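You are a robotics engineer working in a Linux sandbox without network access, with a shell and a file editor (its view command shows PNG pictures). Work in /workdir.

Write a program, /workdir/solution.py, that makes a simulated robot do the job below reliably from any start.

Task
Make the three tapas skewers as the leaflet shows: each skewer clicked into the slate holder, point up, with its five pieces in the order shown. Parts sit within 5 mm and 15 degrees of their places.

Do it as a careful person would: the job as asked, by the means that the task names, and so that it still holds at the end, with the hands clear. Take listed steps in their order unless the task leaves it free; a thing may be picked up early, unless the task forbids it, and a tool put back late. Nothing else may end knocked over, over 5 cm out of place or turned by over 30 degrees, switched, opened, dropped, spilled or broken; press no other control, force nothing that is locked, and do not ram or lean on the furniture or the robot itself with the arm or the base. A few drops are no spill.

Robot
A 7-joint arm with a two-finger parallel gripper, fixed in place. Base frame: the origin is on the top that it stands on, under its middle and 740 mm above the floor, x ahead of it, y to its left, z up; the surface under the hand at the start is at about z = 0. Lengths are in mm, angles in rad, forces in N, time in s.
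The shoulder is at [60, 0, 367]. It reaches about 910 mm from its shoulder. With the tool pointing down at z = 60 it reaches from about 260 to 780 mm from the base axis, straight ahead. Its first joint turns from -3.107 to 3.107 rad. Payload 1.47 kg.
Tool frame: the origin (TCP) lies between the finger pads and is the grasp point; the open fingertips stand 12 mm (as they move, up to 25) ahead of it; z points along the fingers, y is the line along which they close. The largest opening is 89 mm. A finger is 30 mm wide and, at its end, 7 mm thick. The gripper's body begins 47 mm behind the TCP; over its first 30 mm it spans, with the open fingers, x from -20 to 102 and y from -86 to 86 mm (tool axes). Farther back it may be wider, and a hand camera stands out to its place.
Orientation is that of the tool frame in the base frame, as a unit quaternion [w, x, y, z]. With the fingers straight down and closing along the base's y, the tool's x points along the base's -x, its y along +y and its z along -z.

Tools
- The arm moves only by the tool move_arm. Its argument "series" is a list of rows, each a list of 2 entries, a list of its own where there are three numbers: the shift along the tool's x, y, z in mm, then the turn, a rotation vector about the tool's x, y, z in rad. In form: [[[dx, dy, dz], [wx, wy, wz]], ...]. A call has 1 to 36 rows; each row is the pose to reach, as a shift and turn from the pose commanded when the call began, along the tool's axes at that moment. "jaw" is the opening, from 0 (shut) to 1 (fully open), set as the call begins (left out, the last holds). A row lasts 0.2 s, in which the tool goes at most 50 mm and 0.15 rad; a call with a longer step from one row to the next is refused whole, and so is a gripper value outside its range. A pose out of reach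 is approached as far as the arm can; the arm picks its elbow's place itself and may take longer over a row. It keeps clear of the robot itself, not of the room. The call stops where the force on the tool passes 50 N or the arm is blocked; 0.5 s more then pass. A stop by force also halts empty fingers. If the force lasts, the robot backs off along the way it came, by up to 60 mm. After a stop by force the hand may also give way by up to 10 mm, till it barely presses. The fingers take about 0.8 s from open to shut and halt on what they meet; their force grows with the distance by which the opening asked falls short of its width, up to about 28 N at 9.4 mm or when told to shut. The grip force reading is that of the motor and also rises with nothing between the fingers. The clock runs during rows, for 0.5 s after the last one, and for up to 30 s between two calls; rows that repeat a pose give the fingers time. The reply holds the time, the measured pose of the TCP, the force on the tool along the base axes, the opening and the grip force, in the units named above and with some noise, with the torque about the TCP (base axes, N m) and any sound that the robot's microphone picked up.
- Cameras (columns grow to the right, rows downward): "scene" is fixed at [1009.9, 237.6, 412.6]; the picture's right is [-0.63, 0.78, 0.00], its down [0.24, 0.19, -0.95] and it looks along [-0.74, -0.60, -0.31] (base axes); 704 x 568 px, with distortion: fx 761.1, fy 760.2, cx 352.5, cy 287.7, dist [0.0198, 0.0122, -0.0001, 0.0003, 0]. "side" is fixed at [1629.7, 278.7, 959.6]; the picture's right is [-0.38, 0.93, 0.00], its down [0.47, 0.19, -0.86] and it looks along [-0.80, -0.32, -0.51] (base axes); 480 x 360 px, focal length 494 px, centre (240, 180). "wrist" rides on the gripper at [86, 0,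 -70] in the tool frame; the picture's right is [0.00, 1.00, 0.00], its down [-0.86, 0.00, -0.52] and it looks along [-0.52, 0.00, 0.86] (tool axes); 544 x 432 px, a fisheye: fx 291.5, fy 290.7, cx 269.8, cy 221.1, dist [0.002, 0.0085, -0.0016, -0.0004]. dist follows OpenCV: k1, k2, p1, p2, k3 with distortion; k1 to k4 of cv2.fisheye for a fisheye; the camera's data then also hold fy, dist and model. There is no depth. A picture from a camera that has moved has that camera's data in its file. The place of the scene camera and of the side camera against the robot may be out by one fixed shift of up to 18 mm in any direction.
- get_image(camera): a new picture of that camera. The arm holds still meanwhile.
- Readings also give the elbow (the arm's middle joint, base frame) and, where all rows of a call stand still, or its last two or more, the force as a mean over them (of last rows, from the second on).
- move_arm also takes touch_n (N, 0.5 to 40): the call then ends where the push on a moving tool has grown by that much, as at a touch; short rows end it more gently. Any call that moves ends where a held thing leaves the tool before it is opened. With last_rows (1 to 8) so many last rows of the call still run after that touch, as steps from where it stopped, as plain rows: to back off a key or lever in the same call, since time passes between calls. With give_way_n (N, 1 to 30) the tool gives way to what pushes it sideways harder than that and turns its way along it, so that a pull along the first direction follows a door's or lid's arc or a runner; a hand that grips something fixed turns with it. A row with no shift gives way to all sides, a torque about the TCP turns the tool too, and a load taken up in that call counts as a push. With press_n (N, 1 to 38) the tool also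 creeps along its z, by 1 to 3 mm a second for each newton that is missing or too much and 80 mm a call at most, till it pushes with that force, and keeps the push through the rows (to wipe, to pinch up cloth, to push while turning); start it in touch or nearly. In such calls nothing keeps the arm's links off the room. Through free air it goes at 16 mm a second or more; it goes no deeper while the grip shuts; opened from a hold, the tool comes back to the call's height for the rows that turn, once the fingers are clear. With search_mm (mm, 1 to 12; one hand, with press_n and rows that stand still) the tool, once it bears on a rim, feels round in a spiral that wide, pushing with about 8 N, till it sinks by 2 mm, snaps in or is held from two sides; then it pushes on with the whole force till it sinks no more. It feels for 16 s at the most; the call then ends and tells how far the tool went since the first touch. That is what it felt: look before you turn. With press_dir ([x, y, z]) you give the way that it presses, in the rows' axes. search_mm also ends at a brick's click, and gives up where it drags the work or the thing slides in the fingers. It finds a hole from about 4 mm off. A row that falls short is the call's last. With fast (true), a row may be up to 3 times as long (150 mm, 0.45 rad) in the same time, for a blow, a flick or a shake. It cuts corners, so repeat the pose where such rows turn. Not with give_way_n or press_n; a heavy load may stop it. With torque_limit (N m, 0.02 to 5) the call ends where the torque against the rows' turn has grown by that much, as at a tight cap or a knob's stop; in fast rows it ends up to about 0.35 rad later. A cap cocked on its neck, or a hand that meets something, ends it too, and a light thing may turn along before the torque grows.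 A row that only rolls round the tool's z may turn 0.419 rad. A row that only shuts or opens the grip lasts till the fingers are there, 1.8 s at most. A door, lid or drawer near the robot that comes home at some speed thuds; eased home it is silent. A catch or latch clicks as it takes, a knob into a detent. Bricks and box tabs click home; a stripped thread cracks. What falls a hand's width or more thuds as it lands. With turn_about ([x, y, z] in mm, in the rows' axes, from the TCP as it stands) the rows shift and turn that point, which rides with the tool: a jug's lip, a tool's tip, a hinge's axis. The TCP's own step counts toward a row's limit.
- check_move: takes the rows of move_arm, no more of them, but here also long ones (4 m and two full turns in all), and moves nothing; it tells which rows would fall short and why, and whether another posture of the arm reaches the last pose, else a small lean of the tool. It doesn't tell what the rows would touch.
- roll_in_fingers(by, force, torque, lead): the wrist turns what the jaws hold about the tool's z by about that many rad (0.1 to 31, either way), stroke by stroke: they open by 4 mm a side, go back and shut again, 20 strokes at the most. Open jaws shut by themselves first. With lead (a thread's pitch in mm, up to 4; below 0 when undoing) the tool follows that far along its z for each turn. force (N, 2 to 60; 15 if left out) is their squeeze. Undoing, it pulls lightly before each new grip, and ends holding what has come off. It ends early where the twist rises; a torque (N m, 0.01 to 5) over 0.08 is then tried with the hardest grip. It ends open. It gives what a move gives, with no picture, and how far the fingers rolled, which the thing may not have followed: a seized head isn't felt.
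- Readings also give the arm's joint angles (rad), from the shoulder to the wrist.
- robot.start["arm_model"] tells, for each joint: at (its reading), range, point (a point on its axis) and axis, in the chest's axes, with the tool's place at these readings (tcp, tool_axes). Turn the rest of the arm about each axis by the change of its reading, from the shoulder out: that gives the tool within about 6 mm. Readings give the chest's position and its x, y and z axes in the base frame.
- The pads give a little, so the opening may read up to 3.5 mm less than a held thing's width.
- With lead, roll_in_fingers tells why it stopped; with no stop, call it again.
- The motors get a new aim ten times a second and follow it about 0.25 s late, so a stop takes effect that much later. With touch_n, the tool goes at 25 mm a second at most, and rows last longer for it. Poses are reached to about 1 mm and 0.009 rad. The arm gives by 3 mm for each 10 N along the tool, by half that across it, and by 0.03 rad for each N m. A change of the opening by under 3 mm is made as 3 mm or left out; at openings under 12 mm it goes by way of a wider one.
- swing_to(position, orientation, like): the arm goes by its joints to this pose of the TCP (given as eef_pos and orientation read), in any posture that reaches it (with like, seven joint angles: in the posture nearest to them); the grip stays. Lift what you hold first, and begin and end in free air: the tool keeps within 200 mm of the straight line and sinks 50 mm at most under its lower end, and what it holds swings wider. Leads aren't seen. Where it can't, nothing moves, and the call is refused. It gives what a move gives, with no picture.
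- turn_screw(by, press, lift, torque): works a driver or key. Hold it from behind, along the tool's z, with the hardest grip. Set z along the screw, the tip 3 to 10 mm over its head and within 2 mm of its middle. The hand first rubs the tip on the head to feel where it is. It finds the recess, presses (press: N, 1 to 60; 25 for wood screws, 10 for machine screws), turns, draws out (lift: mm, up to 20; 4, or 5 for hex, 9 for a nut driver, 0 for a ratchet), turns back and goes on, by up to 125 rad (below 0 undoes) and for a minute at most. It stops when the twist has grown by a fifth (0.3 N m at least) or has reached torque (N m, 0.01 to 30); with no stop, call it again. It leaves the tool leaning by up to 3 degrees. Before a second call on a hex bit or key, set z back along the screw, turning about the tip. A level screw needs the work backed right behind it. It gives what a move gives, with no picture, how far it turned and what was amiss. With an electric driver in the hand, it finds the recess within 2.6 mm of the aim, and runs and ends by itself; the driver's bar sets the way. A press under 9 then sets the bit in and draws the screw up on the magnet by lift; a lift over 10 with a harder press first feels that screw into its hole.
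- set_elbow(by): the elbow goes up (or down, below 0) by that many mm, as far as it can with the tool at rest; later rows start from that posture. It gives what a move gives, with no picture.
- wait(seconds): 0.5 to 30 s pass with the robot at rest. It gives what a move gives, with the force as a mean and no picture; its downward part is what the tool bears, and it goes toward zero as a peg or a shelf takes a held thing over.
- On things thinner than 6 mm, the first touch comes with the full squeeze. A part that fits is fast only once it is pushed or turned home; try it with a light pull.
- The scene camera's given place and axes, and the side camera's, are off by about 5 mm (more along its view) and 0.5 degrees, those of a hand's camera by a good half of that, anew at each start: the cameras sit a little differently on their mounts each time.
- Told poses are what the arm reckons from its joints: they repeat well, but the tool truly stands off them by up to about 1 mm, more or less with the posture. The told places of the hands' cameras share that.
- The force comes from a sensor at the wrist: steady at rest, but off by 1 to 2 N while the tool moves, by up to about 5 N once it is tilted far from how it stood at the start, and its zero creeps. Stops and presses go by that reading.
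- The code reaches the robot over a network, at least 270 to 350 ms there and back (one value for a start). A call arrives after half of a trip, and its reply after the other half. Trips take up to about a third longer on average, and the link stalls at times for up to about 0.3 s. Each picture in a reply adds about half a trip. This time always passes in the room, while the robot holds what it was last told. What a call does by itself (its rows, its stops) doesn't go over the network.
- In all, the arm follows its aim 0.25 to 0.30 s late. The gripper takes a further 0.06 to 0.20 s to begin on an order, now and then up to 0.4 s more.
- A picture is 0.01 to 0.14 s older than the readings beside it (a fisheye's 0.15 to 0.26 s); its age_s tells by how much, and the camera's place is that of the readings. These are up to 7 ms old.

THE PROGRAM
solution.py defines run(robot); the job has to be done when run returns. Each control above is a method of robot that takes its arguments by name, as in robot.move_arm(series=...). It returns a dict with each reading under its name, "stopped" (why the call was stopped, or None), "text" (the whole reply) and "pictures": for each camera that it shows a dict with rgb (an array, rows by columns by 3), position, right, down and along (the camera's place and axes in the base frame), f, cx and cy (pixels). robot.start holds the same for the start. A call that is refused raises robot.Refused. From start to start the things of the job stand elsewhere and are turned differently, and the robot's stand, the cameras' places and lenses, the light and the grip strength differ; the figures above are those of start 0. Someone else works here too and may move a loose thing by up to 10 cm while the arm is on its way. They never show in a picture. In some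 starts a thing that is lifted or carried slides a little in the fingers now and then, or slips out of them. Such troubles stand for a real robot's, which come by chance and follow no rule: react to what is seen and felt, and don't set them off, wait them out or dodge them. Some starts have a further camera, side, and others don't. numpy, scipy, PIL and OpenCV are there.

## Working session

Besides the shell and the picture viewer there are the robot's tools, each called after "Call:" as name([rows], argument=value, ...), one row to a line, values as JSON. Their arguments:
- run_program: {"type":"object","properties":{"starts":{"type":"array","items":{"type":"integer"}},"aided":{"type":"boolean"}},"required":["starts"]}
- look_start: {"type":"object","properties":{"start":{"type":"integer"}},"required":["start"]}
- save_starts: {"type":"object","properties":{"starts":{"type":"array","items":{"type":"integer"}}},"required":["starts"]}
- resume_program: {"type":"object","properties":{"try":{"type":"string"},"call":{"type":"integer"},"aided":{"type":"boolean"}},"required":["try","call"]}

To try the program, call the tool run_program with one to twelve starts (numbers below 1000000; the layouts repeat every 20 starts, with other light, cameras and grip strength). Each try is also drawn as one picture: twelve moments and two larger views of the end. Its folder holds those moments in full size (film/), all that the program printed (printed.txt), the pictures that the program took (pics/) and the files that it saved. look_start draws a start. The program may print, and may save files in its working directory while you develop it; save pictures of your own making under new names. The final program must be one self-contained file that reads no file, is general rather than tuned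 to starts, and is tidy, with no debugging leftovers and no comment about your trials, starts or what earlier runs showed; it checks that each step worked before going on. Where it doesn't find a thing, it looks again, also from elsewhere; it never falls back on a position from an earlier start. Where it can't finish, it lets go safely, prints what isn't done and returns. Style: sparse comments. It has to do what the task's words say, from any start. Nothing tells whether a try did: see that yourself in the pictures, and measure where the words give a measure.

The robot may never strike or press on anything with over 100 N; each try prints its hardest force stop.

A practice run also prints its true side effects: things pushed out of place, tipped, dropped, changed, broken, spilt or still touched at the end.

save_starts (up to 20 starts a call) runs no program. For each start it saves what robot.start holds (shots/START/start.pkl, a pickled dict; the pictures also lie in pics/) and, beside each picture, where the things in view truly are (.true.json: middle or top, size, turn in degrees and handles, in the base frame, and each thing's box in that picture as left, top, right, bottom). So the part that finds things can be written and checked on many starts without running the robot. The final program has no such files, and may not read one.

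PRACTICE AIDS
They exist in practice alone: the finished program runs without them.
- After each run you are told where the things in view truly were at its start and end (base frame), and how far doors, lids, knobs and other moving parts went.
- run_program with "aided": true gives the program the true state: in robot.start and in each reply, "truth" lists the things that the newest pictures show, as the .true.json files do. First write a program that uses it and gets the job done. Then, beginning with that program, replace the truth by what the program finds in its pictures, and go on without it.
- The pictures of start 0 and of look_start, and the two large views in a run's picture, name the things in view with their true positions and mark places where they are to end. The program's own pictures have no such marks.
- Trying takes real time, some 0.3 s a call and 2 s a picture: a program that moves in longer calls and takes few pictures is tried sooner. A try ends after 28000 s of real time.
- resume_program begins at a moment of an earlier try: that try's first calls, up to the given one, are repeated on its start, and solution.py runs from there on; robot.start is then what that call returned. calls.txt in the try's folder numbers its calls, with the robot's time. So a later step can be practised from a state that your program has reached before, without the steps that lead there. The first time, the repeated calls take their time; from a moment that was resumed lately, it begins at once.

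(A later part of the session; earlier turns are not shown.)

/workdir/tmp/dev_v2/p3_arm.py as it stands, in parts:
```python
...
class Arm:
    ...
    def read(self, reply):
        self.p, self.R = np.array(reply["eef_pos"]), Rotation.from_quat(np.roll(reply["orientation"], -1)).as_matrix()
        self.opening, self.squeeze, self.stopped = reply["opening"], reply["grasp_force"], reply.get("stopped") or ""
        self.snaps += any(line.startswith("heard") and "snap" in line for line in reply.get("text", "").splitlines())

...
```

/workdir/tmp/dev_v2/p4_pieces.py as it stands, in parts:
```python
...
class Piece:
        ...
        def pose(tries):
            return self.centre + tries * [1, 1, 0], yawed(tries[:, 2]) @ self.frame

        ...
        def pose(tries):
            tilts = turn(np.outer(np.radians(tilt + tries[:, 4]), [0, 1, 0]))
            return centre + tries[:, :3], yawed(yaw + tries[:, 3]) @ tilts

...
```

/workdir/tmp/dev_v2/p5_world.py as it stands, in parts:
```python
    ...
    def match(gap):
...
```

Call:
run_program(starts=[5,1,2,4,6,8], aided=true)

```text
start 5: the program ran to its end; ended at 712 s after 370 calls; force stops 0; side effects: bd tomato1 broken; picture: runs/021_start5/film.png
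truly, at the start (base frame, mm): slate skewer holder middle [275.0, -280.0, 16.0], turned -180.0 degrees; gherkin chunk middle [266.0, -409.0, 8.0], turned -128.0 degrees; pearl onion middle [471.0, -172.0, 14.0], turned -180.0 degrees; cherry tomato middle [162.0, -387.0, 12.0], turned -18.0 degrees; black olive middle [473.0, -235.0, 15.0], turned -180.0 degrees; green olive middle [332.0, -408.0, 13.0], turned 161.0 degrees; chorizo slice middle [77.0, -245.0, 10.0], turned 180.0 degrees; cheese cube middle [71.0, -180.0, 12.0], turned 180.0 degrees; green olive middle [545.0, -300.0, 17.0], turned -163.0 degrees; cheese cube middle [3.0, -180.0, 12.0], turned -163.0 degrees; cherry tomato middle [10.0, -380.0, 16.0], turned -163.0 degrees; chorizo slice middle [9.0, -245.0, 10.0], turned -163.0 degrees; pearl onion middle [539.0, -172.0, 14.0], turned -163.0 degrees; gherkin chunk middle [11.0, -315.0, 12.0], turned -163.0 degrees; green olive middle [609.0, -300.0, 17.0], turned -146.0 degrees; black olive middle [547.0, -235.0, 15.0], turned -163.0 degrees
truly, at the end (base frame, mm): slate skewer holder middle [275.0, -280.0, 16.0], turned -180.0 degrees; gherkin chunk middle [206.0, -280.0, 94.0], turned 122.0 degrees; pearl onion middle [345.0, -280.0, 80.0], turned -180.0 degrees; cherry tomato middle [275.0, -280.0, 136.0], turned 67.0 degrees; black olive middle [344.0, -280.0, 125.0], turned 180.0 degrees; green olive middle [345.0, -279.0, 149.0], turned 23.0 degrees; chorizo slice middle [205.0, -281.0, 60.0], turned -116.0 degrees; cheese cube middle [275.0, -281.0, 74.0], turned 180.0 degrees; green olive middle [275.0, -280.0, 95.0], turned -159.0 degrees; cheese cube middle [275.0, -280.0, 116.0], turned 179.0 degrees; cherry tomato middle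 [345.0, -280.0, 102.0], turned -157.0 degrees; chorizo slice middle [274.0, -280.0, 60.0], turned -94.0 degrees; pearl onion middle [206.0, -280.0, 76.0], turned -158.0 degrees; gherkin chunk middle [345.0, -279.0, 62.0], turned -81.0 degrees; green olive middle [206.0, -279.0, 115.0], turned -136.0 degrees; black olive middle [205.0, -279.0, 139.0], turned -157.0 degrees
Mishap: the chorizo has slipped
Mishap: the chorizo has slipped
Mishap: no chorizo is found within reach

start 1: the program ran to its end; ended at 692 s after 342 calls; force stops 0; side effects: none; picture: runs/021_start1/film.png
truly, at the start (base frame, mm): slate skewer holder middle [275.0, -280.0, 16.0], turned 180.0 degrees; gherkin chunk middle [265.0, -413.0, 8.0], turned 113.0 degrees; pearl onion middle [471.0, -172.0, 14.0], turned 180.0 degrees; cherry tomato middle [120.0, -319.0, 16.0], turned 152.0 degrees; black olive middle [473.0, -235.0, 15.0], turned 180.0 degrees; green olive middle [361.0, -402.0, 13.0], turned 114.0 degrees; chorizo slice middle [77.0, -245.0, 10.0], turned 180.0 degrees; cheese cube middle [71.0, -180.0, 12.0], turned 180.0 degrees; green olive middle [545.0, -300.0, 17.0], turned -163.0 degrees; cheese cube middle [3.0, -180.0, 12.0], turned -163.0 degrees; cherry tomato middle [10.0, -380.0, 16.0], turned -163.0 degrees; chorizo slice middle [9.0, -245.0, 10.0], turned -163.0 degrees; pearl onion middle [539.0, -172.0, 14.0], turned -163.0 degrees; gherkin chunk middle [11.0, -315.0, 12.0], turned -163.0 degrees; green olive middle [609.0, -300.0, 17.0], turned -146.0 degrees; black olive middle [547.0, -235.0, 15.0], turned -163.0 degrees
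truly, at the end (base frame, mm): slate skewer holder middle [275.0, -280.0, 16.0], turned 180.0 degrees; gherkin chunk middle [204.0, -280.0, 94.0], turned -8.0 degrees; pearl onion middle [206.0, -281.0, 76.0], turned 66.0 degrees; cherry tomato middle [275.0, -280.0, 136.0], turned -138.0 degrees; black olive middle [205.0, -280.0, 139.0], turned 180.0 degrees; green olive middle [344.0, -279.0, 149.0], turned -22.0 degrees; chorizo slice middle [276.0, -280.0, 60.0], turned -118.0 degrees; cheese cube middle [274.0, -280.0, 74.0], turned -180.0 degrees; green olive middle [275.0, -279.0, 95.0], turned -157.0 degrees; cheese cube middle [274.0, -280.0, 116.0], turned -180.0 degrees; cherry tomato middle [345.0, -279.0, 102.0], turned -158.0 degrees; chorizo slice middle [205.0, -280.0, 60.0], turned -94.0 degrees; pearl onion middle [344.0, -280.0, 80.0], turned -157.0 degrees; gherkin chunk middle [345.0, -279.0, 62.0], turned -81.0 degrees; green olive middle [204.0, -279.0, 115.0], turned -137.0 degrees; black olive middle [345.0, -279.0, 125.0], turned -157.0 degrees
Mishap: no onion is found within reach
Mishap: no onion is found within reach

start 2: the program ran to its end; ended at 669 s after 345 calls; force stops 0; side effects: none; picture: runs/021_start2/film.png
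truly, at the start (base frame, mm): slate skewer holder middle [275.0, -280.0, 16.0], turned 180.0 degrees; gherkin chunk middle [221.0, -401.0, 8.0], turned 180.0 degrees; pearl onion middle [471.0, -172.0, 14.0], turned 180.0 degrees; cherry tomato middle [114.0, -329.0, 16.0], turned 162.0 degrees; black olive middle [473.0, -235.0, 15.0], turned 180.0 degrees; green olive middle [430.0, -359.0, 17.0], turned -88.0 degrees; chorizo slice middle [77.0, -245.0, 10.0], turned 180.0 degrees; cheese cube middle [71.0, -180.0, 12.0], turned 180.0 degrees; green olive middle [545.0, -300.0, 17.0], turned -163.0 degrees; cheese cube middle [3.0, -180.0, 12.0], turned -163.0 degrees; cherry tomato middle [10.0, -380.0, 16.0], turned -163.0 degrees; chorizo slice middle [9.0, -245.0, 10.0], turned -163.0 degrees; pearl onion middle [539.0, -172.0, 14.0], turned -163.0 degrees; gherkin chunk middle [11.0, -315.0, 12.0], turned -163.0 degrees; green olive middle [609.0, -300.0, 17.0], turned -146.0 degrees; black olive middle [547.0, -235.0, 15.0], turned -163.0 degrees
truly, at the end (base frame, mm): slate skewer holder middle [275.0, -280.0, 16.0], turned 180.0 degrees; gherkin chunk middle [205.0, -280.0, 94.0], turned -67.0 degrees; pearl onion middle [205.0, -281.0, 76.0], turned 180.0 degrees; cherry tomato middle [275.0, -280.0, 136.0], turned -126.0 degrees; black olive middle [345.0, -280.0, 125.0], turned -180.0 degrees; green olive middle [344.0, -280.0, 149.0], turned -99.0 degrees; chorizo slice middle [275.0, -281.0, 60.0], turned -119.0 degrees; cheese cube middle [274.0, -280.0, 74.0], turned -180.0 degrees; green olive middle [274.0, -280.0, 95.0], turned -160.0 degrees; cheese cube middle [274.0, -280.0, 116.0], turned -180.0 degrees; cherry tomato middle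 [345.0, -279.0, 102.0], turned -113.0 degrees; chorizo slice middle [205.0, -280.0, 60.0], turned -117.0 degrees; pearl onion middle [345.0, -280.0, 80.0], turned -161.0 degrees; gherkin chunk middle [346.0, -280.0, 62.0], turned -82.0 degrees; green olive middle [205.0, -280.0, 115.0], turned -136.0 degrees; black olive middle [205.0, -280.0, 139.0], turned -157.0 degrees
Mishap: no chorizo is found within reach
Mishap: no chorizo is found within reach

start 4: the program ran to its end; ended at 630 s after 329 calls; force stops 0; side effects: none; picture: runs/021_start4/film.png
truly, at the start (base frame, mm): slate skewer holder middle [275.0, -280.0, 16.0], turned 180.0 degrees; gherkin chunk middle [160.0, -372.0, 8.0], turned -130.0 degrees; pearl onion middle [471.0, -172.0, 14.0], turned 180.0 degrees; cherry tomato middle [61.0, -410.0, 16.0], turned 13.0 degrees; black olive middle [473.0, -235.0, 15.0], turned 180.0 degrees; green olive middle [266.0, -392.0, 13.0], turned -125.0 degrees; chorizo slice middle [77.0, -245.0, 10.0], turned 180.0 degrees; cheese cube middle [71.0, -180.0, 12.0], turned 180.0 degrees; green olive middle [545.0, -300.0, 17.0], turned -163.0 degrees; cheese cube middle [3.0, -180.0, 12.0], turned -163.0 degrees; cherry tomato middle [10.0, -380.0, 16.0], turned -163.0 degrees; chorizo slice middle [9.0, -245.0, 10.0], turned -163.0 degrees; pearl onion middle [539.0, -172.0, 14.0], turned -163.0 degrees; gherkin chunk middle [11.0, -315.0, 12.0], turned -163.0 degrees; green olive middle [609.0, -300.0, 17.0], turned -146.0 degrees; black olive middle [547.0, -235.0, 15.0], turned -163.0 degrees
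truly, at the end (base frame, mm): slate skewer holder middle [275.0, -280.0, 16.0], turned 180.0 degrees; gherkin chunk middle [346.0, -280.0, 62.0], turned -67.0 degrees; pearl onion middle [345.0, -280.0, 80.0], turned -180.0 degrees; cherry tomato middle [276.0, -280.0, 136.0], turned 157.0 degrees; black olive middle [206.0, -279.0, 139.0], turned 168.0 degrees; green olive middle [345.0, -280.0, 149.0], turned 131.0 degrees; chorizo slice middle [275.0, -279.0, 60.0], turned -117.0 degrees; cheese cube middle [275.0, -280.0, 74.0], turned 180.0 degrees; green olive middle [275.0, -279.0, 95.0], turned -158.0 degrees; cheese cube middle [275.0, -280.0, 116.0], turned 180.0 degrees; cherry tomato middle [345.0, -279.0, 102.0], turned -144.0 degrees; chorizo slice middle [205.0, -281.0, 60.0], turned -94.0 degrees; pearl onion middle [206.0, -279.0, 76.0], turned -158.0 degrees; gherkin chunk middle [205.0, -280.0, 94.0], turned -108.0 degrees; green olive middle [206.0, -280.0, 115.0], turned -140.0 degrees; black olive middle [345.0, -279.0, 125.0], turned -157.0 degrees

start 6: the program ran to its end; ended at 742 s after 385 calls; force stops 0; side effects: bd green0 broken; bd green0 is still touched; picture: runs/021_start6/film.png
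truly, at the start (base frame, mm): slate skewer holder middle [275.0, -280.0, 16.0], turned 180.0 degrees; gherkin chunk middle [103.0, -293.0, 12.0], turned 37.0 degrees; pearl onion middle [471.0, -172.0, 14.0], turned 180.0 degrees; cherry tomato middle [218.0, -411.0, 12.0], turned -103.0 degrees; black olive middle [473.0, -235.0, 15.0], turned 180.0 degrees; green olive middle [334.0, -412.0, 13.0], turned -138.0 degrees; chorizo slice middle [77.0, -245.0, 10.0], turned 180.0 degrees; cheese cube middle [71.0, -180.0, 12.0], turned 180.0 degrees; green olive middle [545.0, -300.0, 17.0], turned -163.0 degrees; cheese cube middle [3.0, -180.0, 12.0], turned -163.0 degrees; cherry tomato middle [10.0, -380.0, 16.0], turned -163.0 degrees; chorizo slice middle [9.0, -245.0, 10.0], turned -163.0 degrees; pearl onion middle [539.0, -172.0, 14.0], turned -163.0 degrees; gherkin chunk middle [11.0, -315.0, 12.0], turned -163.0 degrees; green olive middle [609.0, -300.0, 17.0], turned -146.0 degrees; black olive middle [547.0, -235.0, 15.0], turned -163.0 degrees
truly, at the end (base frame, mm): slate skewer holder middle [275.0, -280.0, 16.0], turned 180.0 degrees; gherkin chunk middle [344.0, -280.0, 62.0], turned 88.0 degrees; pearl onion middle [344.0, -280.0, 80.0], turned -178.0 degrees; cherry tomato middle [218.0, -411.0, 12.0], turned -103.0 degrees; black olive middle [344.0, -280.0, 125.0], turned -180.0 degrees; green olive middle [291.0, -222.0, 334.0], turned -168.0 degrees; chorizo slice middle [204.0, -281.0, 60.0], turned -114.0 degrees; cheese cube middle [274.0, -281.0, 74.0], turned 180.0 degrees; green olive middle [274.0, -280.0, 95.0], turned -157.0 degrees; cheese cube middle [274.0, -280.0, 116.0], turned -180.0 degrees; cherry tomato middle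 [344.0, -279.0, 102.0], turned -157.0 degrees; chorizo slice middle [274.0, -280.0, 60.0], turned -97.0 degrees; pearl onion middle [205.0, -280.0, 76.0], turned -157.0 degrees; gherkin chunk middle [204.0, -280.0, 94.0], turned -112.0 degrees; green olive middle [205.0, -281.0, 115.0], turned -136.0 degrees; black olive middle [547.0, -235.0, 15.0], turned -163.0 degrees
Mishap: the chorizo has slipped
Mishap: the chorizo has slipped
Mishap: no chorizo is found within reach
Mishap: the green olive does not pass the point
Mishap: the green olive does not pass the point
Mishap: it found no way there; nothing moved
Mishap: row 1 steps farther than a row can; nothing moved
Mishap: row 1 steps farther than a row can; nothing moved
Mishap: row 1 steps farther than a row can; nothing moved
Mishap: row 1 steps farther than a row can; nothing moved
Not done: row 1 steps farther than a row can; nothing moved

start 8: the program ran to its end; ended at 625 s after 329 calls; force stops 0; side effects: none; picture: runs/021_start8/film.png
truly, at the start (base frame, mm): slate skewer holder middle [275.0, -280.0, 16.0], turned 180.0 degrees; gherkin chunk middle [248.0, -411.0, 8.0], turned -125.0 degrees; pearl onion middle [471.0, -172.0, 14.0], turned 180.0 degrees; cherry tomato middle [82.0, -356.0, 16.0], turned 165.0 degrees; black olive middle [473.0, -235.0, 15.0], turned 180.0 degrees; green olive middle [342.0, -392.0, 13.0], turned 42.0 degrees; chorizo slice middle [77.0, -245.0, 10.0], turned 180.0 degrees; cheese cube middle [71.0, -180.0, 12.0], turned 180.0 degrees; green olive middle [545.0, -300.0, 17.0], turned -163.0 degrees; cheese cube middle [3.0, -180.0, 12.0], turned -163.0 degrees; cherry tomato middle [10.0, -380.0, 16.0], turned -163.0 degrees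; chorizo slice middle [9.0, -245.0, 10.0], turned -163.0 degrees; pearl onion middle [539.0, -172.0, 14.0], turned -163.0 degrees; gherkin chunk middle [11.0, -315.0, 12.0], turned -163.0 degrees; green olive middle [609.0, -300.0, 17.0], turned -146.0 degrees; black olive middle [547.0, -235.0, 15.0], turned -163.0 degrees
truly, at the end (base frame, mm): slate skewer holder middle [275.0, -280.0, 16.0], turned 180.0 degrees; gherkin chunk middle [204.0, -280.0, 94.0], turned 112.0 degrees; pearl onion middle [344.0, -281.0, 80.0], turned 179.0 degrees; cherry tomato middle [275.0, -280.0, 136.0], turned -137.0 degrees; black olive middle [344.0, -280.0, 125.0], turned -180.0 degrees; green olive middle [344.0, -279.0, 149.0], turned -61.0 degrees; chorizo slice middle [275.0, -281.0, 60.0], turned -115.0 degrees; cheese cube middle [275.0, -280.0, 74.0], turned 180.0 degrees; green olive middle [275.0, -279.0, 95.0], turned -157.0 degrees; cheese cube middle [274.0, -281.0, 116.0], turned 179.0 degrees; cherry tomato middle [344.0, -280.0, 102.0], turned -158.0 degrees; chorizo slice middle [204.0, -280.0, 60.0], turned -94.0 degrees; pearl onion middle [204.0, -280.0, 76.0], turned -157.0 degrees; gherkin chunk middle [345.0, -280.0, 62.0], turned -82.0 degrees; green olive middle [204.0, -280.0, 115.0], turned -135.0 degrees; black olive middle [205.0, -280.0, 139.0], turned -157.0 degrees
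```

```bash
cd /workdir && ls runs | tail -8; for s in 5 1 2 4 6 8; do echo "== $s"; grep -nE "MISHAP|^rim|left the tool|thud|heard|swinging|REFUSED|blocked" runs/021_start$s/log.txt | grep -v snap | sed -E 's/ q \[[^]]*\]//' | cut -c1-260; done
```

```text
020_start3
020_start9
021_start1
021_start2
021_start4
021_start5
021_start6
021_start8
== 5
123:rim [ 0.6  0.5 -0.3]
151:rim [ 0.  -0.1 -0.6]
181:rim [-0.3  1.  -0.5]
249:MISHAP the chorizo has slipped
299:MISHAP the chorizo has slipped
300:MISHAP no chorizo is found within reach
528:223 move_ 2 {'jaw': 0.26} t 427.0 p [10.2, -385.6, 36.3] F [0.5, 0.6, -1.4] o 22.8 0.2 stopped in row 1: the held thing left the tool; the commanded pose is now the measured one ['mean force: [0.43, 0.53, -1.41]', 'stopped in row 1: the held thing left the
530:225 move_ 2 {'jaw': 0.24} t 430.4 p [10.2, -385.6, 36.2] F [0.5, 0.5, -1.5] o 21.7 1.3 stopped in row 2: the held thing left the tool; the commanded pose is now the measured one ['mean force: [0.47, 0.51, -1.38]', 'stopped in row 2: the held thing left the
== 1
121:rim [-0.4 -0.9 -0.3]
151:rim [-0.2 -0.8  0.1]
181:rim [ 0.5 -1.1 -0.1]
359:MISHAP no onion is found within reach
360:MISHAP no onion is found within reach
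== 2
137:rim [-0.  -0.1 -0.4]
167:rim [ 0.3  0.  -0.2]
197:rim [-0.1 -0.2 -0.3]
290:MISHAP no chorizo is found within reach
291:MISHAP no chorizo is found within reach
== 4
118:rim [ 0.5  0.1 24.3]
148:rim [ 0.5 -0.7 -0.2]
178:rim [-0.   0.4 -0.2]
383:181 move_ 2 {'jaw': 0.27} t 350.8 p [8.4, -384.7, 34.9] F [-1.6, 0.1, 0.0] o 25.7 2.2 stopped in row 2: the held thing left the tool; the commanded pose is now the measured one ['mean force: [-1.42, 0.12, 0.19]', 'stopped in row 2: the held thing left the 
== 6
117:rim [-0.   0.4  0.3]
147:rim [ 0.2 -0.6  0. ]
177:rim [-0.3 -0.1 -0.1]
241:MISHAP the chorizo has slipped
267:115 move_ 29 {'touch_n': 2.5} t 227.7 p [273.4, -286.0, 88.7] F [0.1, -0.3, 0.3] o 27.6 1.2 stopped in row 29: the held thing left the tool; the commanded pose is now the measured one ['stopped in row 29: the held thing left the tool; the commanded pose is
293:MISHAP the chorizo has slipped
294:MISHAP no chorizo is found within reach
595:263 move_ 23 {'touch_n': 2.5} t 504.2 p [202.9, -285.5, 120.3] F [1.0, -1.0, 1.4] o 22.8 1.6 stopped in row 23: the held thing left the tool; the commanded pose is now the measured one ['stopped in row 23: the held thing left the tool; the commanded pose i
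721:MISHAP the green olive does not pass the point
730:MISHAP the green olive does not pass the point
813:371 move_ 2 {'jaw': 0.23} t 721.2 p [268.9, -188.9, 31.8] F [-0.4, 0.2, 0.4] o 23.2 1.6 stopped in row 2: the held thing left the tool; the commanded pose is now the measured one ['mean force: [-0.43, 0.15, 0.55]', 'stopped in row 2: the held thing left th
816:374 move_ 2 {'jaw': 0.21} t 725.9 p [268.9, -188.9, 31.8] F [-0.5, 0.0, 0.3] o 19.2 1.2 stopped in row 2: the held thing left the tool; the commanded pose is now the measured one ['mean force: [-0.44, 0.1, 0.47]', 'stopped in row 2: the held thing left the
823:swinging
825:REFUSED swing_to it found no way there; nothing moved
826:MISHAP it found no way there; nothing moved
828:REFUSED move_arm row 1 steps farther than a row can; nothing moved
829:MISHAP row 1 steps farther than a row can; nothing moved
831:REFUSED move_arm row 1 steps farther than a row can; nothing moved
832:MISHAP row 1 steps farther than a row can; nothing moved
834:REFUSED move_arm row 1 steps farther than a row can; nothing moved
835:MISHAP row 1 steps farther than a row can; nothing moved
837:REFUSED move_arm row 1 steps farther than a row can; nothing moved
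838:MISHAP row 1 steps farther than a row can; nothing moved
== 8
119:rim [-0.5  0.1 -0.1]
147:rim [ 0.1 -0.1 -0.2]
175:rim [ 0.4 -0.2 -0.2]
420:197 move_ 2 {'jaw': 0.23} t 372.0 p [544.1, -305.8, 35.9] F [-0.5, 0.2, 0.0] o 20.0 1.1 stopped in row 2: the held thing left the tool; the commanded pose is now the measured one ['mean force: [-0.26, 0.1, 0.05]', 'stopped in row 2: the held thing left the
```

```bash
cd /workdir && cat > tmp/lg.sh <<'E'
#!/bin/bash
# lg.sh run from to
sed -n "$2,$3p" /workdir/runs/$1/log.txt | grep -v "^   blob" | sed -E "s/ q \[[^]]*\]//; s/\['mean force[^']*'\]//; s/; the commanded pose.*//; s/move_ //" | cut -c1-${4:-190}
E
chmod +x tmp/lg.sh; tmp/lg.sh 021_start5 218 300; echo ......; tmp/lg.sh 021_start5 512 548
```

```text
drift [[-0.2, -0.2, 0.0], [-0.3, -0.1, 0.0], [-0.2, 0.0, 0.0]]
in hand [0.2 0.9 0. ] [0.38, 0.46, 0.39, 1.8]
91 2  t 176.3 p [345.1, -286.2, 225.9] F [0.3, 0.3, -1.3] o 23.9 4.5  
92 29 {'touch_n': 2.5} t 183.0 p [345.0, -284.8, 87.9] F [0.1, 0.3, -1.4] o 23.9 4.4  
down [-0.7  0.7  2.2]
93 2 {'jaw': 0.4} t 184.7 p [345.0, -284.8, 88.0] F [0.1, 0.3, -1.3] o 35.5 0.0  
94 5  t 186.6 p [345.2, -285.3, 219.2] F [0.4, 0.4, -1.4] o 35.5 0.1  
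## check gherkin 0
95 pic 22 wrist
on skewer [0.2 0.7 0. ] 0 [0.7, 0.56, 0.51, 0.27]
grasp [  76.5 -245.3   10.9] 30 38.0 46.0 2.5 12.8
## look chorizo
96 15 {'jaw': 0.52} t 191.4 p [72.1, -248.9, 80.7] F [-0.2, 0.3, -1.4] o 45.6 0.0  
97 pic 23 wrist
seen [  76.8 -245.4   10.9] [0.76, 0.7, 0.48, 0.9]
98 2  t 193.4 p [72.2, -249.4, 66.4] F [-0.4, 0.4, -1.2] o 45.6 0.1  
99 7 {'touch_n': 3} t 195.6 p [72.7, -248.1, 35.5] F [-0.4, 0.3, -1.2] o 45.6 0.1  
## between chorizo
100 pic 24 wrist
seen [  76.4 -245.5   10.9] [0.7, 0.66, 0.42, 0.94]
101 2 {'jaw': 0.37} t 197.8 p [72.8, -248.1, 35.7] F [-0.4, 0.3, -1.2] o 32.5 0.1  
102 2 {'jaw': 0.32} t 199.2 p [72.8, -248.1, 35.7] F [-0.4, 0.3, -1.0] o 28.9 1.6  
103 2 {'jaw': 0.32} t 200.5 p [72.8, -248.1, 35.7] F [-0.5, 0.3, -1.1] o 28.9 0.4  
104 pic 25 wrist
in hand [-0.1  0.1  0. ] [0.62, 0.62, 0.39, 1.15]
## hover chorizo 1
105 16  t 205.0 p [274.9, -285.9, 231.5] F [0.1, 0.3, -1.4] o 28.3 0.1  
106 pic 26 wrist
in hand [11.9 -0.5  0. ] [-0.5, 0.08, 0.48, 6.21]
MISHAP the chorizo has slipped
grasp [   8.6 -245.2   10.9] 20 38.0 46.0 2.5 12.6
## look chorizo
107 17 {'jaw': 0.52} t 210.0 p [3.5, -246.6, 81.6] F [-0.5, 0.4, -1.2] o 45.6 0.0  
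108 pic 27 wrist
seen [   8.6 -245.1   10.9] [0.75, 0.7, 0.45, 0.95]
109 2  t 212.1 p [3.4, -247.0, 65.6] F [-0.4, 0.3, -1.0] o 45.6 0.1  
110 7 {'touch_n': 3} t 214.3 p [4.1, -247.2, 36.0] F [-0.4, 0.2, -1.0] o 45.6 0.1  
## between chorizo
111 pic 28 wrist
seen [   8.8 -245.9   10.9] [0.71, 0.68, 0.36, 0.79]
112 2 {'jaw': 0.37} t 216.5 p [4.2, -247.1, 36.1] F [-0.5, 0.1, -1.1] o 32.5 0.0  
113 2 {'jaw': 0.32} t 218.1 p [4.1, -247.1, 36.2] F [-0.6, 0.3, -0.8] o 27.9 1.7  
114 2 {'jaw': 0.32} t 219.4 p [4.2, -247.1, 36.2] F [-0.7, 0.2, -0.8] o 27.9 1.8  
## hover chorizo 1
115 18  t 223.9 p [274.1, -284.6, 230.7] F [0.3, 0.2, -1.5] o 27.9 1.6  
116 pic 29 wrist
drift [[-0.0, -0.2, 0.0], [-0.1, -0.1, 0.0], [-0.1, -0.0, 0.0]]
in hand [0.8 0.5 0. ] [0.59, 0.63, 0.61, 2.08]
117 2  t 225.6 p [275.5, -285.3, 226.3] F [0.3, 0.3, -1.4] o 27.9 1.5  
118 29 {'touch_n': 2.5} t 232.3 p [274.7, -286.3, 88.4] F [0.2, 0.2, -1.5] o 27.9 1.6  
down [-0.5 -0.8  2.4]
119 2 {'jaw': 0.47} t 233.7 p [274.7, -286.2, 88.4] F [0.3, 0.2, -1.4] o 41.6 0.0  
120 5  t 235.6 p [275.3, -285.6, 219.4] F [0.3, 0.3, -1.4] o 41.6 0.0  
## check chorizo 1
121 pic 30 wrist
on skewer [-0.8 -0.3  0. ] 0 [0.66, 0.6, 0.38, 0.59]
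grasp [  77.1 -245.    10.9] 30 38.0 46.0 2.5 12.8
## look chorizo
122 15 {'jaw': 0.52} t 240.2 p [72.5, -248.0, 81.0] F [-0.2, 0.3, -1.4] o 45.6 0.0  
123 pic 31 wrist
seen [  77.1 -244.7   10.9] [0.76, 0.71, 0.45, 0.89]
124 2  t 242.2 p [72.5, -247.6, 66.0] F [-0.3, 0.2, -1.2] o 45.6 0.0  
125 7 {'touch_n': 3} t 244.5 p [73.0, -247.4, 36.2] F [-0.2, 0.4, -1.3] o 45.6 0.1  
## between chorizo
126 pic 32 wrist
seen [  77.1 -245.5   10.9] [0.71, 0.68, 0.4, 0.88]
127 2 {'jaw': 0.37} t 246.7 p [73.0, -247.4, 36.3] F [-0.1, 0.2, -1.4] o 32.9 0.1  
128 2 {'jaw': 0.32} t 248.1 p [73.0, -247.4, 36.3] F [-0.2, 0.2, -1.3] o 29.3 0.9  
129 2 {'jaw': 0.32} t 249.4 p [73.0, -247.4, 36.3] F [-0.2, 0.3, -1.3] o 29.3 0.7  
## hover chorizo 2
130 16  t 253.5 p [204.4, -285.1, 230.6] F [0.5, 0.4, -1.4] o 28.9 0.1  
131 pic 33 wrist
in hand [ 7.5 -0.1  0. ] [-0.57, 0.13, 0.13, 6.17]
MISHAP the chorizo has slipped
MISHAP no chorizo is found within reach
......
## look tomato
213 12 {'jaw': 0.47} t 413.9 p [11.7, -383.7, 80.6] F [0.3, 0.4, -1.4] o 41.6 0.0  
214 pic 58 wrist
seen [  10.2 -380.2   16.7] [0.87, 0.74, 0.62, 0.76]
215 2  t 415.8 p [10.1, -385.8, 65.9] F [0.4, 0.4, -1.4] o 41.6 0.0  
216 7 {'touch_n': 3} t 418.1 p [10.2, -385.7, 36.3] F [0.5, 0.5, -1.4] o 41.6 0.0  
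## between tomato
217 pic 59 wrist
seen [  10.3 -380.2   16.7] [0.76, 0.67, 0.64, 1.17]
218 2 {'jaw': 0.33} t 420.0 p [10.3, -385.6, 36.4] F [0.4, 0.5, -1.3] o 28.9 0.0  
219 2 {'jaw': 0.27} t 421.5 p [10.2, -385.6, 36.3] F [0.4, 0.5, -1.5] o 25.3 0.9  
220 2 {'jaw': 0.27} t 422.8 p [10.3, -385.6, 36.3] F [0.4, 0.5, -1.3] o 25.3 0.9  
221 2 {'jaw': 0.33} t 424.2 p [10.3, -385.6, 36.3] F [0.5, 0.5, -1.4] o 28.9 0.0  
222 2 {'jaw': 0.26} t 426.2 p [10.2, -385.6, 36.3] F [0.4, 0.5, -1.4] o 32.5 0.0  
223 2 {'jaw': 0.26} t 427.0 p [10.2, -385.6, 36.3] F [0.5, 0.6, -1.4] o 22.8 0.2 stopped in row 1: the held thing left the tool
224 2 {'jaw': 0.33} t 428.5 p [10.2, -385.6, 36.2] F [0.6, 0.5, -1.5] o 28.9 0.0  
225 2 {'jaw': 0.24} t 430.4 p [10.2, -385.6, 36.2] F [0.5, 0.5, -1.5] o 21.7 1.3 stopped in row 2: the held thing left the tool
226 2 {'jaw': 0.24} t 431.7 p [10.2, -385.6, 36.2] F [0.4, 0.6, -1.5] o 21.7 1.1  
## hover tomato 0
227 16  t 435.8 p [345.3, -284.0, 230.5] F [0.5, 0.4, -1.5] o 21.7 1.4  
228 pic 60 wrist
drift [[-0.4, -0.1, 0.0], [-0.3, -0.1, 0.0], [-0.3, -0.1, 0.0]]
in hand [0.1 0.8 0. ] [0.53, 0.63, 0.52, 2.39]
229 2  t 437.5 p [344.6, -285.5, 226.6] F [0.3, 0.5, -1.5] o 21.7 1.2  
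230 22 {'touch_n': 2.5} t 442.8 p [345.5, -285.9, 124.2] F [0.4, 0.4, -1.5] o 21.7 1.2  
down [-0.1 -0.5  1.9]
231 2 {'jaw': 0.43} t 444.4 p [345.4, -285.8, 124.0] F [0.2, 0.4, -1.4] o 37.6 0.1  
232 4  t 446.1 p [345.1, -285.5, 218.5] F [0.3, 0.6, -1.5] o 37.6 0.1  
## check tomato 0
233 pic 61 wrist
on skewer [0.4 0.2 0. ] 0 [0.7, 0.67, 0.37, 0.83]
grasp [ 544.8 -299.7   17.7] 90 38.0 38.0 2.5 14.0
## look green olive
234 12 {'jaw': 0.43} t 450.5 p [544.8, -304.5, 80.9] F [0.5, 0.5, -1.4] o 37.6 0.1  
235 pic 62 wrist
```

```bash
cd /workdir && tmp/lg.sh 021_start6 690 732; echo ....; tmp/lg.sh 021_start6 795 828; sed -n 822,824p runs/021_start6/log.txt | cut -c1-300
```

```text
seen [ 327.6 -410.5   13.7] [-0.43, 0.03, 0.02, 3.91]
315 3 {'jaw': 0.43} t 602.7 p [336.6, -408.5, 122.4] F [-0.4, 0.2, 0.5] o 38.0 0.0  
## again green olive
316 pic 80 wrist
grasp [ 267.4 -384.    13.7] 10 38.0 38.0 2.5 12.4
## look green olive
317 7  t 606.0 p [336.4, -409.0, 354.5] F [-0.4, 0.1, 0.7] o 38.0 0.0  
318 31 {'jaw': 0.43} t 613.1 p [262.2, -385.3, 76.8] F [-0.4, -0.3, 0.9] o 38.0 0.0  
319 pic 81 wrist
seen [ 269.4 -384.9   13.7] [0.34, 0.43, 0.16, 1.26]
320 2  t 615.0 p [264.3, -385.9, 61.9] F [-0.3, -0.1, 1.0] o 38.0 0.0  
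321 7 {'touch_n': 3} t 617.3 p [264.4, -385.8, 32.3] F [-0.6, -0.3, 0.8] o 38.0 0.1  
## between green olive
322 pic 82 wrist
seen [ 270.5 -385.6   13.7] [0.26, 0.41, 0.08, 1.56]
323 2 {'jaw': 0.28} t 619.3 p [264.2, -385.7, 32.1] F [-0.5, -0.2, 0.9] o 25.3 0.0  
324 2 {'jaw': 0.23} t 620.8 p [264.2, -385.7, 32.1] F [-0.3, -0.2, 0.9] o 22.4 7.7  
325 2 {'jaw': 0.23} t 622.0 p [264.2, -385.7, 32.1] F [-0.3, -0.2, 1.1] o 22.4 7.4  
## hover green olive 0
326 20  t 626.9 p [345.3, -285.2, 230.7] F [-0.5, -0.3, 0.7] o 22.4 7.2  
327 pic 83 wrist
drift [[-1.1, -0.2, 0.0], [-1.2, -0.1, 0.0], [-1.3, -0.1, 0.0]]
in hand [-0.5 -0.4  0. ] [0.15, 0.44, 0.16, 2.89]
328 2  t 628.7 p [343.7, -286.6, 226.1] F [-0.4, -0.3, 0.8] o 22.4 7.1  
329 13 {'touch_n': 2.5} t 630.7 p [343.9, -285.0, 207.6] F [-0.4, -0.5, 0.7] o 20.7 2.5 stopped in row 6: the force on the tool changed by as much as was asked
down [-1.   0.9 39.3]
MISHAP the green olive does not pass the point
## hover green olive 0
330 4  t 632.4 p [345.6, -286.2, 231.0] F [-0.5, -0.3, 0.9] o 20.7 3.0  
331 pic 84 wrist
drift [[-1.2, -0.3, 0.0], [-1.3, -0.4, 0.0], [-1.5, -0.3, 0.0]]
in hand [-1.5  0.2  0. ] [0.14, 0.4, 0.18, 2.61]
332 2  t 634.2 p [344.2, -285.4, 225.8] F [-0.4, -0.5, 0.5] o 20.7 3.6  
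333 13 {'touch_n': 2.5} t 636.4 p [344.6, -285.2, 203.7] F [-0.6, -0.4, 0.7] o 20.7 2.9 stopped in row 7: the force on the tool changed by as much as was asked
down [-1.  -0.3 35.4]
MISHAP the green olive does not pass the point
## aside green olive
334 36  t 645.4 p [267.2, -188.5, 294.9] F [-0.6, 0.4, 0.5] o 20.7 2.7  
....
seen [ 261.  -194.3   13.4] [0.07, 0.4, 0.09, 3.02]
362 4 {'jaw': 0.43} t 707.5 p [267.2, -190.4, 122.0] F [-0.3, 0.3, 0.3] o 38.4 0.0  
## again green olive
363 pic 95 wrist
grasp [ 265.2 -192.9   13.4] -140 38.0 38.0 2.5 6.4
## look green olive
364 4  t 710.3 p [266.1, -190.1, 234.2] F [-0.5, 0.3, 0.3] o 38.4 0.2  
365 7 {'jaw': 0.43} t 712.5 p [269.2, -189.3, 76.6] F [-0.5, 0.2, 0.5] o 38.4 0.1  
366 pic 96 wrist
seen [ 265.1 -192.5   13.4] [0.37, 0.44, 0.18, 1.11]
367 2  t 714.6 p [268.9, -189.2, 61.9] F [-0.3, 0.1, 0.6] o 38.4 0.1  
368 7 {'touch_n': 3} t 716.9 p [268.9, -189.0, 31.9] F [-0.6, 0.2, 0.5] o 38.4 0.0  
## between green olive
369 pic 97 wrist
seen [ 264.7 -192.6   13.4] [0.01, 0.34, 0.07, 2.98]
370 2 {'jaw': 0.28} t 719.1 p [268.8, -188.9, 31.9] F [-0.5, 0.2, 0.5] o 25.3 0.1  
371 2 {'jaw': 0.23} t 721.2 p [268.9, -188.9, 31.8] F [-0.4, 0.2, 0.4] o 23.2 1.6 stopped in row 2: the held thing left the tool
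372 2 {'jaw': 0.23} t 722.5 p [268.9, -188.9, 31.8] F [-0.6, 0.1, 0.4] o 19.9 0.0  
373 2 {'jaw': 0.28} t 724.0 p [268.9, -188.9, 31.8] F [-0.5, 0.2, 0.5] o 24.9 0.1  
374 2 {'jaw': 0.21} t 725.9 p [268.9, -188.9, 31.8] F [-0.5, 0.0, 0.3] o 19.2 1.2 stopped in row 2: the held thing left the tool
375 2 {'jaw': 0.21} t 727.2 p [268.9, -188.9, 31.7] F [-0.4, 0.2, 0.4] o 19.2 1.3  
376 2 {'jaw': 0.28} t 728.7 p [268.9, -188.9, 31.7] F [-0.6, 0.1, 0.5] o 25.3 0.0  
377 2 {'jaw': 0.2} t 730.1 p [268.9, -188.9, 31.7] F [-0.4, 0.1, 0.4] o 18.8 3.6  
378 2 {'jaw': 0.2} t 731.4 p [268.9, -188.9, 31.7] F [-0.5, 0.1, 0.4] o 18.8 4.4  
## hover green olive 0
379 36  t 737.7 p [287.5, -214.7, 264.1] F [-0.8, -0.1, 0.6] o 18.8 3.8  ["out of reach, approached as far as the arm can: row 17 (row 17: the arm would meet the robot's body; short by 3.0 m
swinging
380 3  t 739.2 p [287.8, -214.1, 354.6] F [-0.4, 0.0, 0.4] o 18.8 3.0  
REFUSED swing_to it found no way there; nothing moved
MISHAP it found no way there; nothing moved
## hover green olive 0
REFUSED move_arm row 1 steps farther than a row can; nothing moved
379 move_ 36  t 737.7 p [287.5, -214.7, 264.1] F [-0.8, -0.1, 0.6] o 18.8 3.8 q [-3.   1.1  2.4  3.  -1.4  1.1  1.6]  ["out of reach, approached as far as the arm can: row 17 (row 17: the arm would meet the robot's body; short by 3.0 mm and 0.122 rad)"]
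swinging
380 move_ 3  t 739.2 p [287.8, -214.1, 354.6] F [-0.4, 0.0, 0.4] o 18.8 3.0 q [-2.7  1.3  2.5  2.9 -1.2  1.5  1.5]  
```

```bash
cd /workdir && cat > tmp/grips.py <<'E'
import re,sys,glob,collections
R=collections.defaultdict(list)
for run in sys.argv[1:]:
    L=open(f'runs/{run}/log.txt').read().split('\n'); i=0
    while i<len(L):
        if L[i].startswith('## between'):
            kind=L[i][11:]; seq=[]; j=i+1
            while j<len(L) and not L[j].startswith('## between') and not L[j].startswith('## check') and not L[j].startswith('## look'):
                m=re.match(r"\d+ move_ (\d+) (\{.*?\})? ?t .* o ([\d.]+) ([\d.]+) q \[[^]]*\] (.*)",L[j])
                if m:
                    o,f=float(m[3]),float(m[4]); 
                    if 'jaw' in (m[2] or ''):
                        if f>0.15 or o<float({'tomato':27,'chorizo':31,'onion':25,'gherkin':25,'cheese':21,'green olive':23,'black olive':21}[kind]): seq.append(f"{o}/{f}{'!' if 'left' in m[5] else ''}")
                    elif int(m[1])>3: seq.append(f"[{o}/{f}{'!' if 'left' in m[5] else ''}]")
                j+=1
            R[kind].append((run[-2:],seq[:-1]))
        i+=1
for k,v in R.items():
    print(k)
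    for r,s in v: print('  ',r,' '.join(s))
E
python tmp/grips.py 021_start5 021_start1 021_start2 021_start4 021_start6 021_start8
```

```text
gherkin
   t5 23.9/4.3 23.9/4.3 [23.9/4.4] [23.9/4.4]
   t5 23.6/4.0 23.6/3.5 [23.6/4.0] [23.6/3.7] [23.6/4.0]
   t1 23.9/4.2 23.9/4.2 [23.9/4.1] [23.9/4.4]
   t1 23.7/5.9 23.7/5.9 [23.7/5.7] [23.7/6.1] [23.7/5.7]
   t2 23.9/4.6 23.9/4.9 [23.9/4.7] [23.9/4.1]
   t2 22.8/1.9 22.8/2.4 22.3/4.6 22.3/4.8 [22.3/4.0] [22.3/4.3]
   t4 22.8/1.8 22.8/1.7 22.4/4.3 22.4/4.4 [22.4/3.8] [22.4/4.0]
   t4 23.6/2.6 23.6/3.2 [23.1/2.4] [23.1/2.3]
   t6 23.9/5.6 23.9/4.7 [23.9/5.3] [23.9/4.6]
   t6 23.6/3.4 23.6/3.1 [23.6/3.5] [22.8/1.6!]
   t8 24.1/4.5 24.1/4.4 [24.1/5.0] [24.1/4.8]
   t8 22.9/2.7 22.9/2.4 22.3/4.0 22.3/4.7 [22.3/3.7] [22.3/4.3] [22.3/4.1]
chorizo
   t5 28.9/1.6 28.9/0.4
   t5 27.9/1.7 27.9/1.8 [27.9/1.6] [27.9/1.6]
   t5 29.3/0.9 29.3/0.7 [28.9/0.1] [28.9/0.1] [88.7/0.1] [88.7/0.0] [88.7/0.1] [88.7/0.1] [88.7/0.1] [88.7/0.0]
   t5 33.2/0.2 28.9/1.2 28.9/1.3 [28.9/0.7] [28.9/0.9]
   t1 28.8/1.2 28.8/1.0 [28.8/1.2] [28.8/0.7] 42.1/0.2
   t1 28.3/1.8 28.3/2.0 [28.3/1.5] [28.3/2.3]
   t2 32.9/0.2 29.2/0.7 29.2/0.9 [29.2/0.6] [29.2/0.5]
   t2 33.1/0.2 28.3/1.0 28.3/0.6 [28.3/1.0] [28.3/1.0]
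   t4 28.4/1.1 28.4/1.0 [28.4/1.1] [28.4/1.2]
   t4 28.7/1.2 28.7/1.0 [28.7/1.0] [28.7/1.2]
   t6 29.3/0.9 29.3/0.9
   t6 27.9/2.1 27.9/1.4 [27.9/1.4] [27.6/1.2!]
   t6 29.3/1.0 29.3/1.3 [28.9/0.2] [28.9/0.1] [88.7/0.1] [88.7/0.0] [88.7/0.1] [88.7/0.1] [88.7/0.0] [88.7/0.0]
   t6 28.3/0.5 28.3/0.3 26.8/1.0 26.8/0.9 [26.8/1.3] [26.8/1.1]
   t8 27.3/1.7 27.3/2.0 [27.3/1.1] [27.3/1.1] 42.0/0.2
   t8 28.4/1.2 28.4/1.2 [28.4/1.3] [28.4/1.5]
onion
   t5 23.6/4.5 23.6/5.5 [23.6/5.1] [23.6/4.7]
   t5 22.4/1.2 22.4/2.1 22.0/4.3 22.0/4.1 [22.0/4.1] [22.0/4.2]
   t1 22.3/0.0 22.3/0.3 22.1/8.0 22.1/8.3 [22.1/7.8] [22.1/7.9]
   t1 22.8/1.3 22.8/1.2 22.1/6.5 22.1/6.5 [22.1/6.5] [22.1/6.9] [22.1/6.7]
   t2 22.3/2.0 22.3/2.6 [22.3/2.5] [22.3/2.5]
   t2 23.7/4.1 23.7/4.2 [23.7/4.2] [23.7/3.9]
   t4 23.6/3.7 23.6/3.8 [23.6/3.5] [23.6/3.5]
   t4 22.4/1.9 22.4/1.8 21.9/3.4 21.9/3.8 [21.9/3.9] [21.9/3.7]
   t6 23.6/4.3 23.6/4.2 [23.6/4.4] [23.6/4.3]
   t6 22.4/2.2 22.4/2.4 22.0/3.9 22.0/3.4 [22.0/3.5] [22.0/3.4]
   t8 23.5/5.3 23.5/5.3 [23.5/4.5] [23.5/5.2]
   t8 22.3/1.4 22.3/1.7 22.0/3.7 22.0/3.3 [22.0/3.3] [22.0/3.9] 35.7/0.2
cheese
   t5 19.9/7.6 19.9/7.3 [19.9/7.7] [19.9/7.5] 31.5/0.2
   t5 19.9/7.6 19.9/7.9 [19.9/7.4]
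   t1 20.0/7.4 20.0/8.0 [20.0/7.2] [20.0/7.9]
   t1 20.0/8.0 20.0/7.3 [20.0/8.1]
   t2 20.0/3.6 20.0/3.5 [20.0/3.8] [20.0/4.0]
   t2 20.0/5.2 20.0/4.6 [20.0/5.6]
   t4 20.1/3.6 20.1/3.5 [20.1/3.5] [20.1/4.3]
   t4 
   t4 20.1/3.7 20.1/4.1 [20.1/3.3]
   t6 19.9/7.9 19.9/7.8 [19.9/7.7] [19.9/7.7]
   t6 19.9/7.1 19.9/8.0 [19.9/7.9] [19.9/7.4]
   t8 20.0/3.4 20.0/3.2 [20.0/3.6] [20.0/3.7]
   t8 20.0/5.6 20.0/5.1 [20.0/5.2]
tomato
   t5 25.3/0.9 25.3/0.9 22.8/0.2! 21.7/1.3! 21.7/1.1 [21.7/1.4] [21.7/1.2]
   t5 24.9/2.1 24.9/2.4 23.9/2.2 23.9/2.3 23.2/8.1 23.2/7.4 [23.2/7.7]
   t1 24.8/1.0 24.8/0.9 23.9/3.3 23.9/2.9 [23.9/2.7] [23.9/2.6]
   t1 25.5/3.8 25.5/4.1 [25.5/3.8]
   t2 24.4/0.5 24.4/1.0 23.9/3.8 23.9/3.2 [23.9/2.9] [23.9/3.8]
   t2 28.8/0.2 25.5/2.6 25.5/2.4 25.3/5.7 25.3/5.8 [25.3/6.2]
   t4 25.7/2.2! 25.7/3.1 [25.7/2.5] [25.7/1.7]
   t4 29.6/0.2 24.8/1.0 24.8/1.2 24.0/2.3 24.0/2.7 [24.0/2.6]
   t6 25.3/0.7 25.3/0.9 23.9/2.8 23.9/1.9 23.2/8.0 23.2/7.7 [23.2/7.9] [23.2/7.5]
   t8 25.2/0.4 25.2/1.0 24.1/2.7 24.1/2.4 23.5/3.6 23.5/4.1 [23.5/3.9] [23.5/4.2]
   t8 25.5/2.3 25.5/2.9 [25.5/2.5] [25.5/2.2]
green olive
   t5 20.7/2.9 20.7/3.0 [20.7/2.6] [20.7/3.1]
   t5 21.7/6.3 21.7/5.9 [21.7/6.0] [21.7/5.7]
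   t5 20.3/2.6 20.3/2.1 20.3/4.5 20.3/4.7 [20.3/4.8] [20.3/3.9]
   t1 20.7/2.2 20.7/2.9 [20.7/3.0] [20.5/1.8]
   t1 21.6/5.3 21.6/5.3 [21.6/5.3] [21.6/5.5]
   t1 20.0/4.8 20.0/4.1 [20.0/3.9] [20.0/4.7]
   t2 21.2/3.1 21.2/3.1 [21.2/3.3] [21.2/3.0]
   t2 22.1/5.0 22.1/4.9 [22.1/5.0] [22.1/4.8]
   t2 22.1/3.1 22.1/3.5 [22.1/3.4]
   t4 21.2/2.5 21.2/2.0 20.4/3.4 20.4/2.9 [20.4/3.2] [20.4/2.9]
   t4 21.6/4.9 21.6/4.9 [21.6/4.7] [21.6/4.4]
   t4 21.9/3.5 21.9/3.1 [21.9/3.7] [21.9/3.6]
   t6 20.7/1.0 20.7/1.4 19.9/3.9 19.9/4.0 [19.9/4.3] [19.9/4.2]
   t6 21.7/5.5 21.7/4.9 [21.7/5.4] [21.7/5.5]
   t6 22.4/7.7 22.4/7.4 [22.4/7.2] [20.7/2.5] [20.7/3.0] [20.7/2.9] [20.7/2.7] [20.7/2.9] [20.7/3.4] [33.6/0.0] [88.7/0.0] [88.7/0.0] [88.7/0.0] [88.7/0.1] [88.7/0.1] [88.7/0.0]
   t6 
   t6 23.2/1.6! 19.9/0.0 19.2/1.2! 19.2/1.3 18.8/3.6 18.8/4.4
   t8 20.0/1.1! 20.3/1.1 20.0/3.4 19.7/3.8 [20.0/3.7] [19.7/3.1]
   t8 21.5/4.5 21.5/4.6 [21.5/4.5] [21.5/4.5]
   t8 21.5/2.0 21.5/1.9 20.9/5.9 20.9/5.5 [20.9/6.0] [20.9/5.4]
black olive
   t5 23.2/0.2 19.9/6.0 19.9/6.1 [19.9/5.7]
   t5 18.8/1.9 18.8/2.2 18.4/4.4 18.4/4.7 [18.4/4.1]
   t1 18.4/5.1 18.4/5.6 [18.4/5.6]
   t1 19.6/6.4 19.6/5.6 [19.6/6.5]
   t2 20.0/4.1 20.0/3.8 [20.0/4.2]
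   t2 18.9/2.7 18.9/2.3 18.4/4.5 18.4/4.2 [18.4/4.9]
   t4 18.9/1.7 18.9/1.4 18.4/4.3 18.4/4.4 [18.4/4.3]
   t4 20.1/5.3 20.1/5.0 [19.6/4.1]
   t6 19.6/5.6 19.6/5.6 [19.6/5.6]
   t8 20.0/3.7 20.0/3.5 [20.0/3.8]
   t8 18.3/4.6 18.3/5.1 [18.3/3.8]
```

```bash
cd /workdir && ls runs | tr '\n' ' '; echo; grep -l . runs/*/log.txt | wc -l; for r in runs/*; do s=$(grep -ho "side effects: [^;]*" $r/*.txt 2>/dev/null | head -1); [ -n "$s" ] && echo $r $s; done; ls runs/021_start5; cat dev/e7.py dev/e8.py; sed -n 222,226p runs/021_start5/calls.txt | cut -c1-250
```

```text
002_start0 003_start0 004_start0 004_start10 005_start0 006_start0 007_start3 007_start9 008_start0 009_start7 010_start0 010_start5 010_start9 011_start9 012_start9 013_start9 014_start9 015_start9 016_start9 017_start0 018_start0 019_start0 019_start5 020_start3 020_start9 021_start1 021_start2 021_start4 021_start5 021_start6 021_start8 
20
calls.txt
film
film.png
log.txt
meta.pkl
pics
printed.txt
solution.py


def _squeeze(self, kind):
    arm = self.arm
    w = 2 * SHAPES[kind].radius
    out = []
    for d in (-1, 2.5, 5.6, 8.7):
        arm.grip(w - d); arm.grip(w - d)
        out.append((round(w - d, 1), arm.opening, arm.squeeze))
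        if d in (2.5, 8.7): arm.look()
    arm.grip(w + 12)
    arm.look()
    print(kind, out)
    return True


def run(robot):
    cook = Cook(robot)
    Cook.squeeze = _squeeze
    cook.survey()
    for i in range(3):
        cook.set_skewer(i)
    for kind in ("green olive", "black olive", "onion", "tomato", "chorizo", "gherkin", "cheese"):
        cook.take(kind)
    cook.arm.rise(300)


def run(robot):
    arm = Arm(robot)
    pose = Pose([0, 0, 0], 90.0)
    arm.pose = pose = pose.shifted(arm.p - pose.p)
    print(pose.point)
    z = pose.point[2]
    for dy in (-1.6, -0.8, 0, 0.8, 1.6):
        for dx in (-1.6, -0.8, 0, 0.8, 1.6):
            up = pose.shifted(np.array([dx, dy, -2.5]))
            arm.go(up)
            ok = arm.go(up.shifted(-6 * UP), step=1.5, touch_n=2)
            print("%5.1f %5.1f %s |" % (*(arm.p - pose.p)[:2], "in " if ok else "%3.0f" % (arm.p[2] - pose.p[2])), end="")
            arm.go(arm.pose.at(z - 2.5))
        print()
    arm.look()
222 426.2 s move_arm
223 427.0 s move_arm
224 428.5 s move_arm
225 430.4 s move_arm
226 431.7 s move_arm
```

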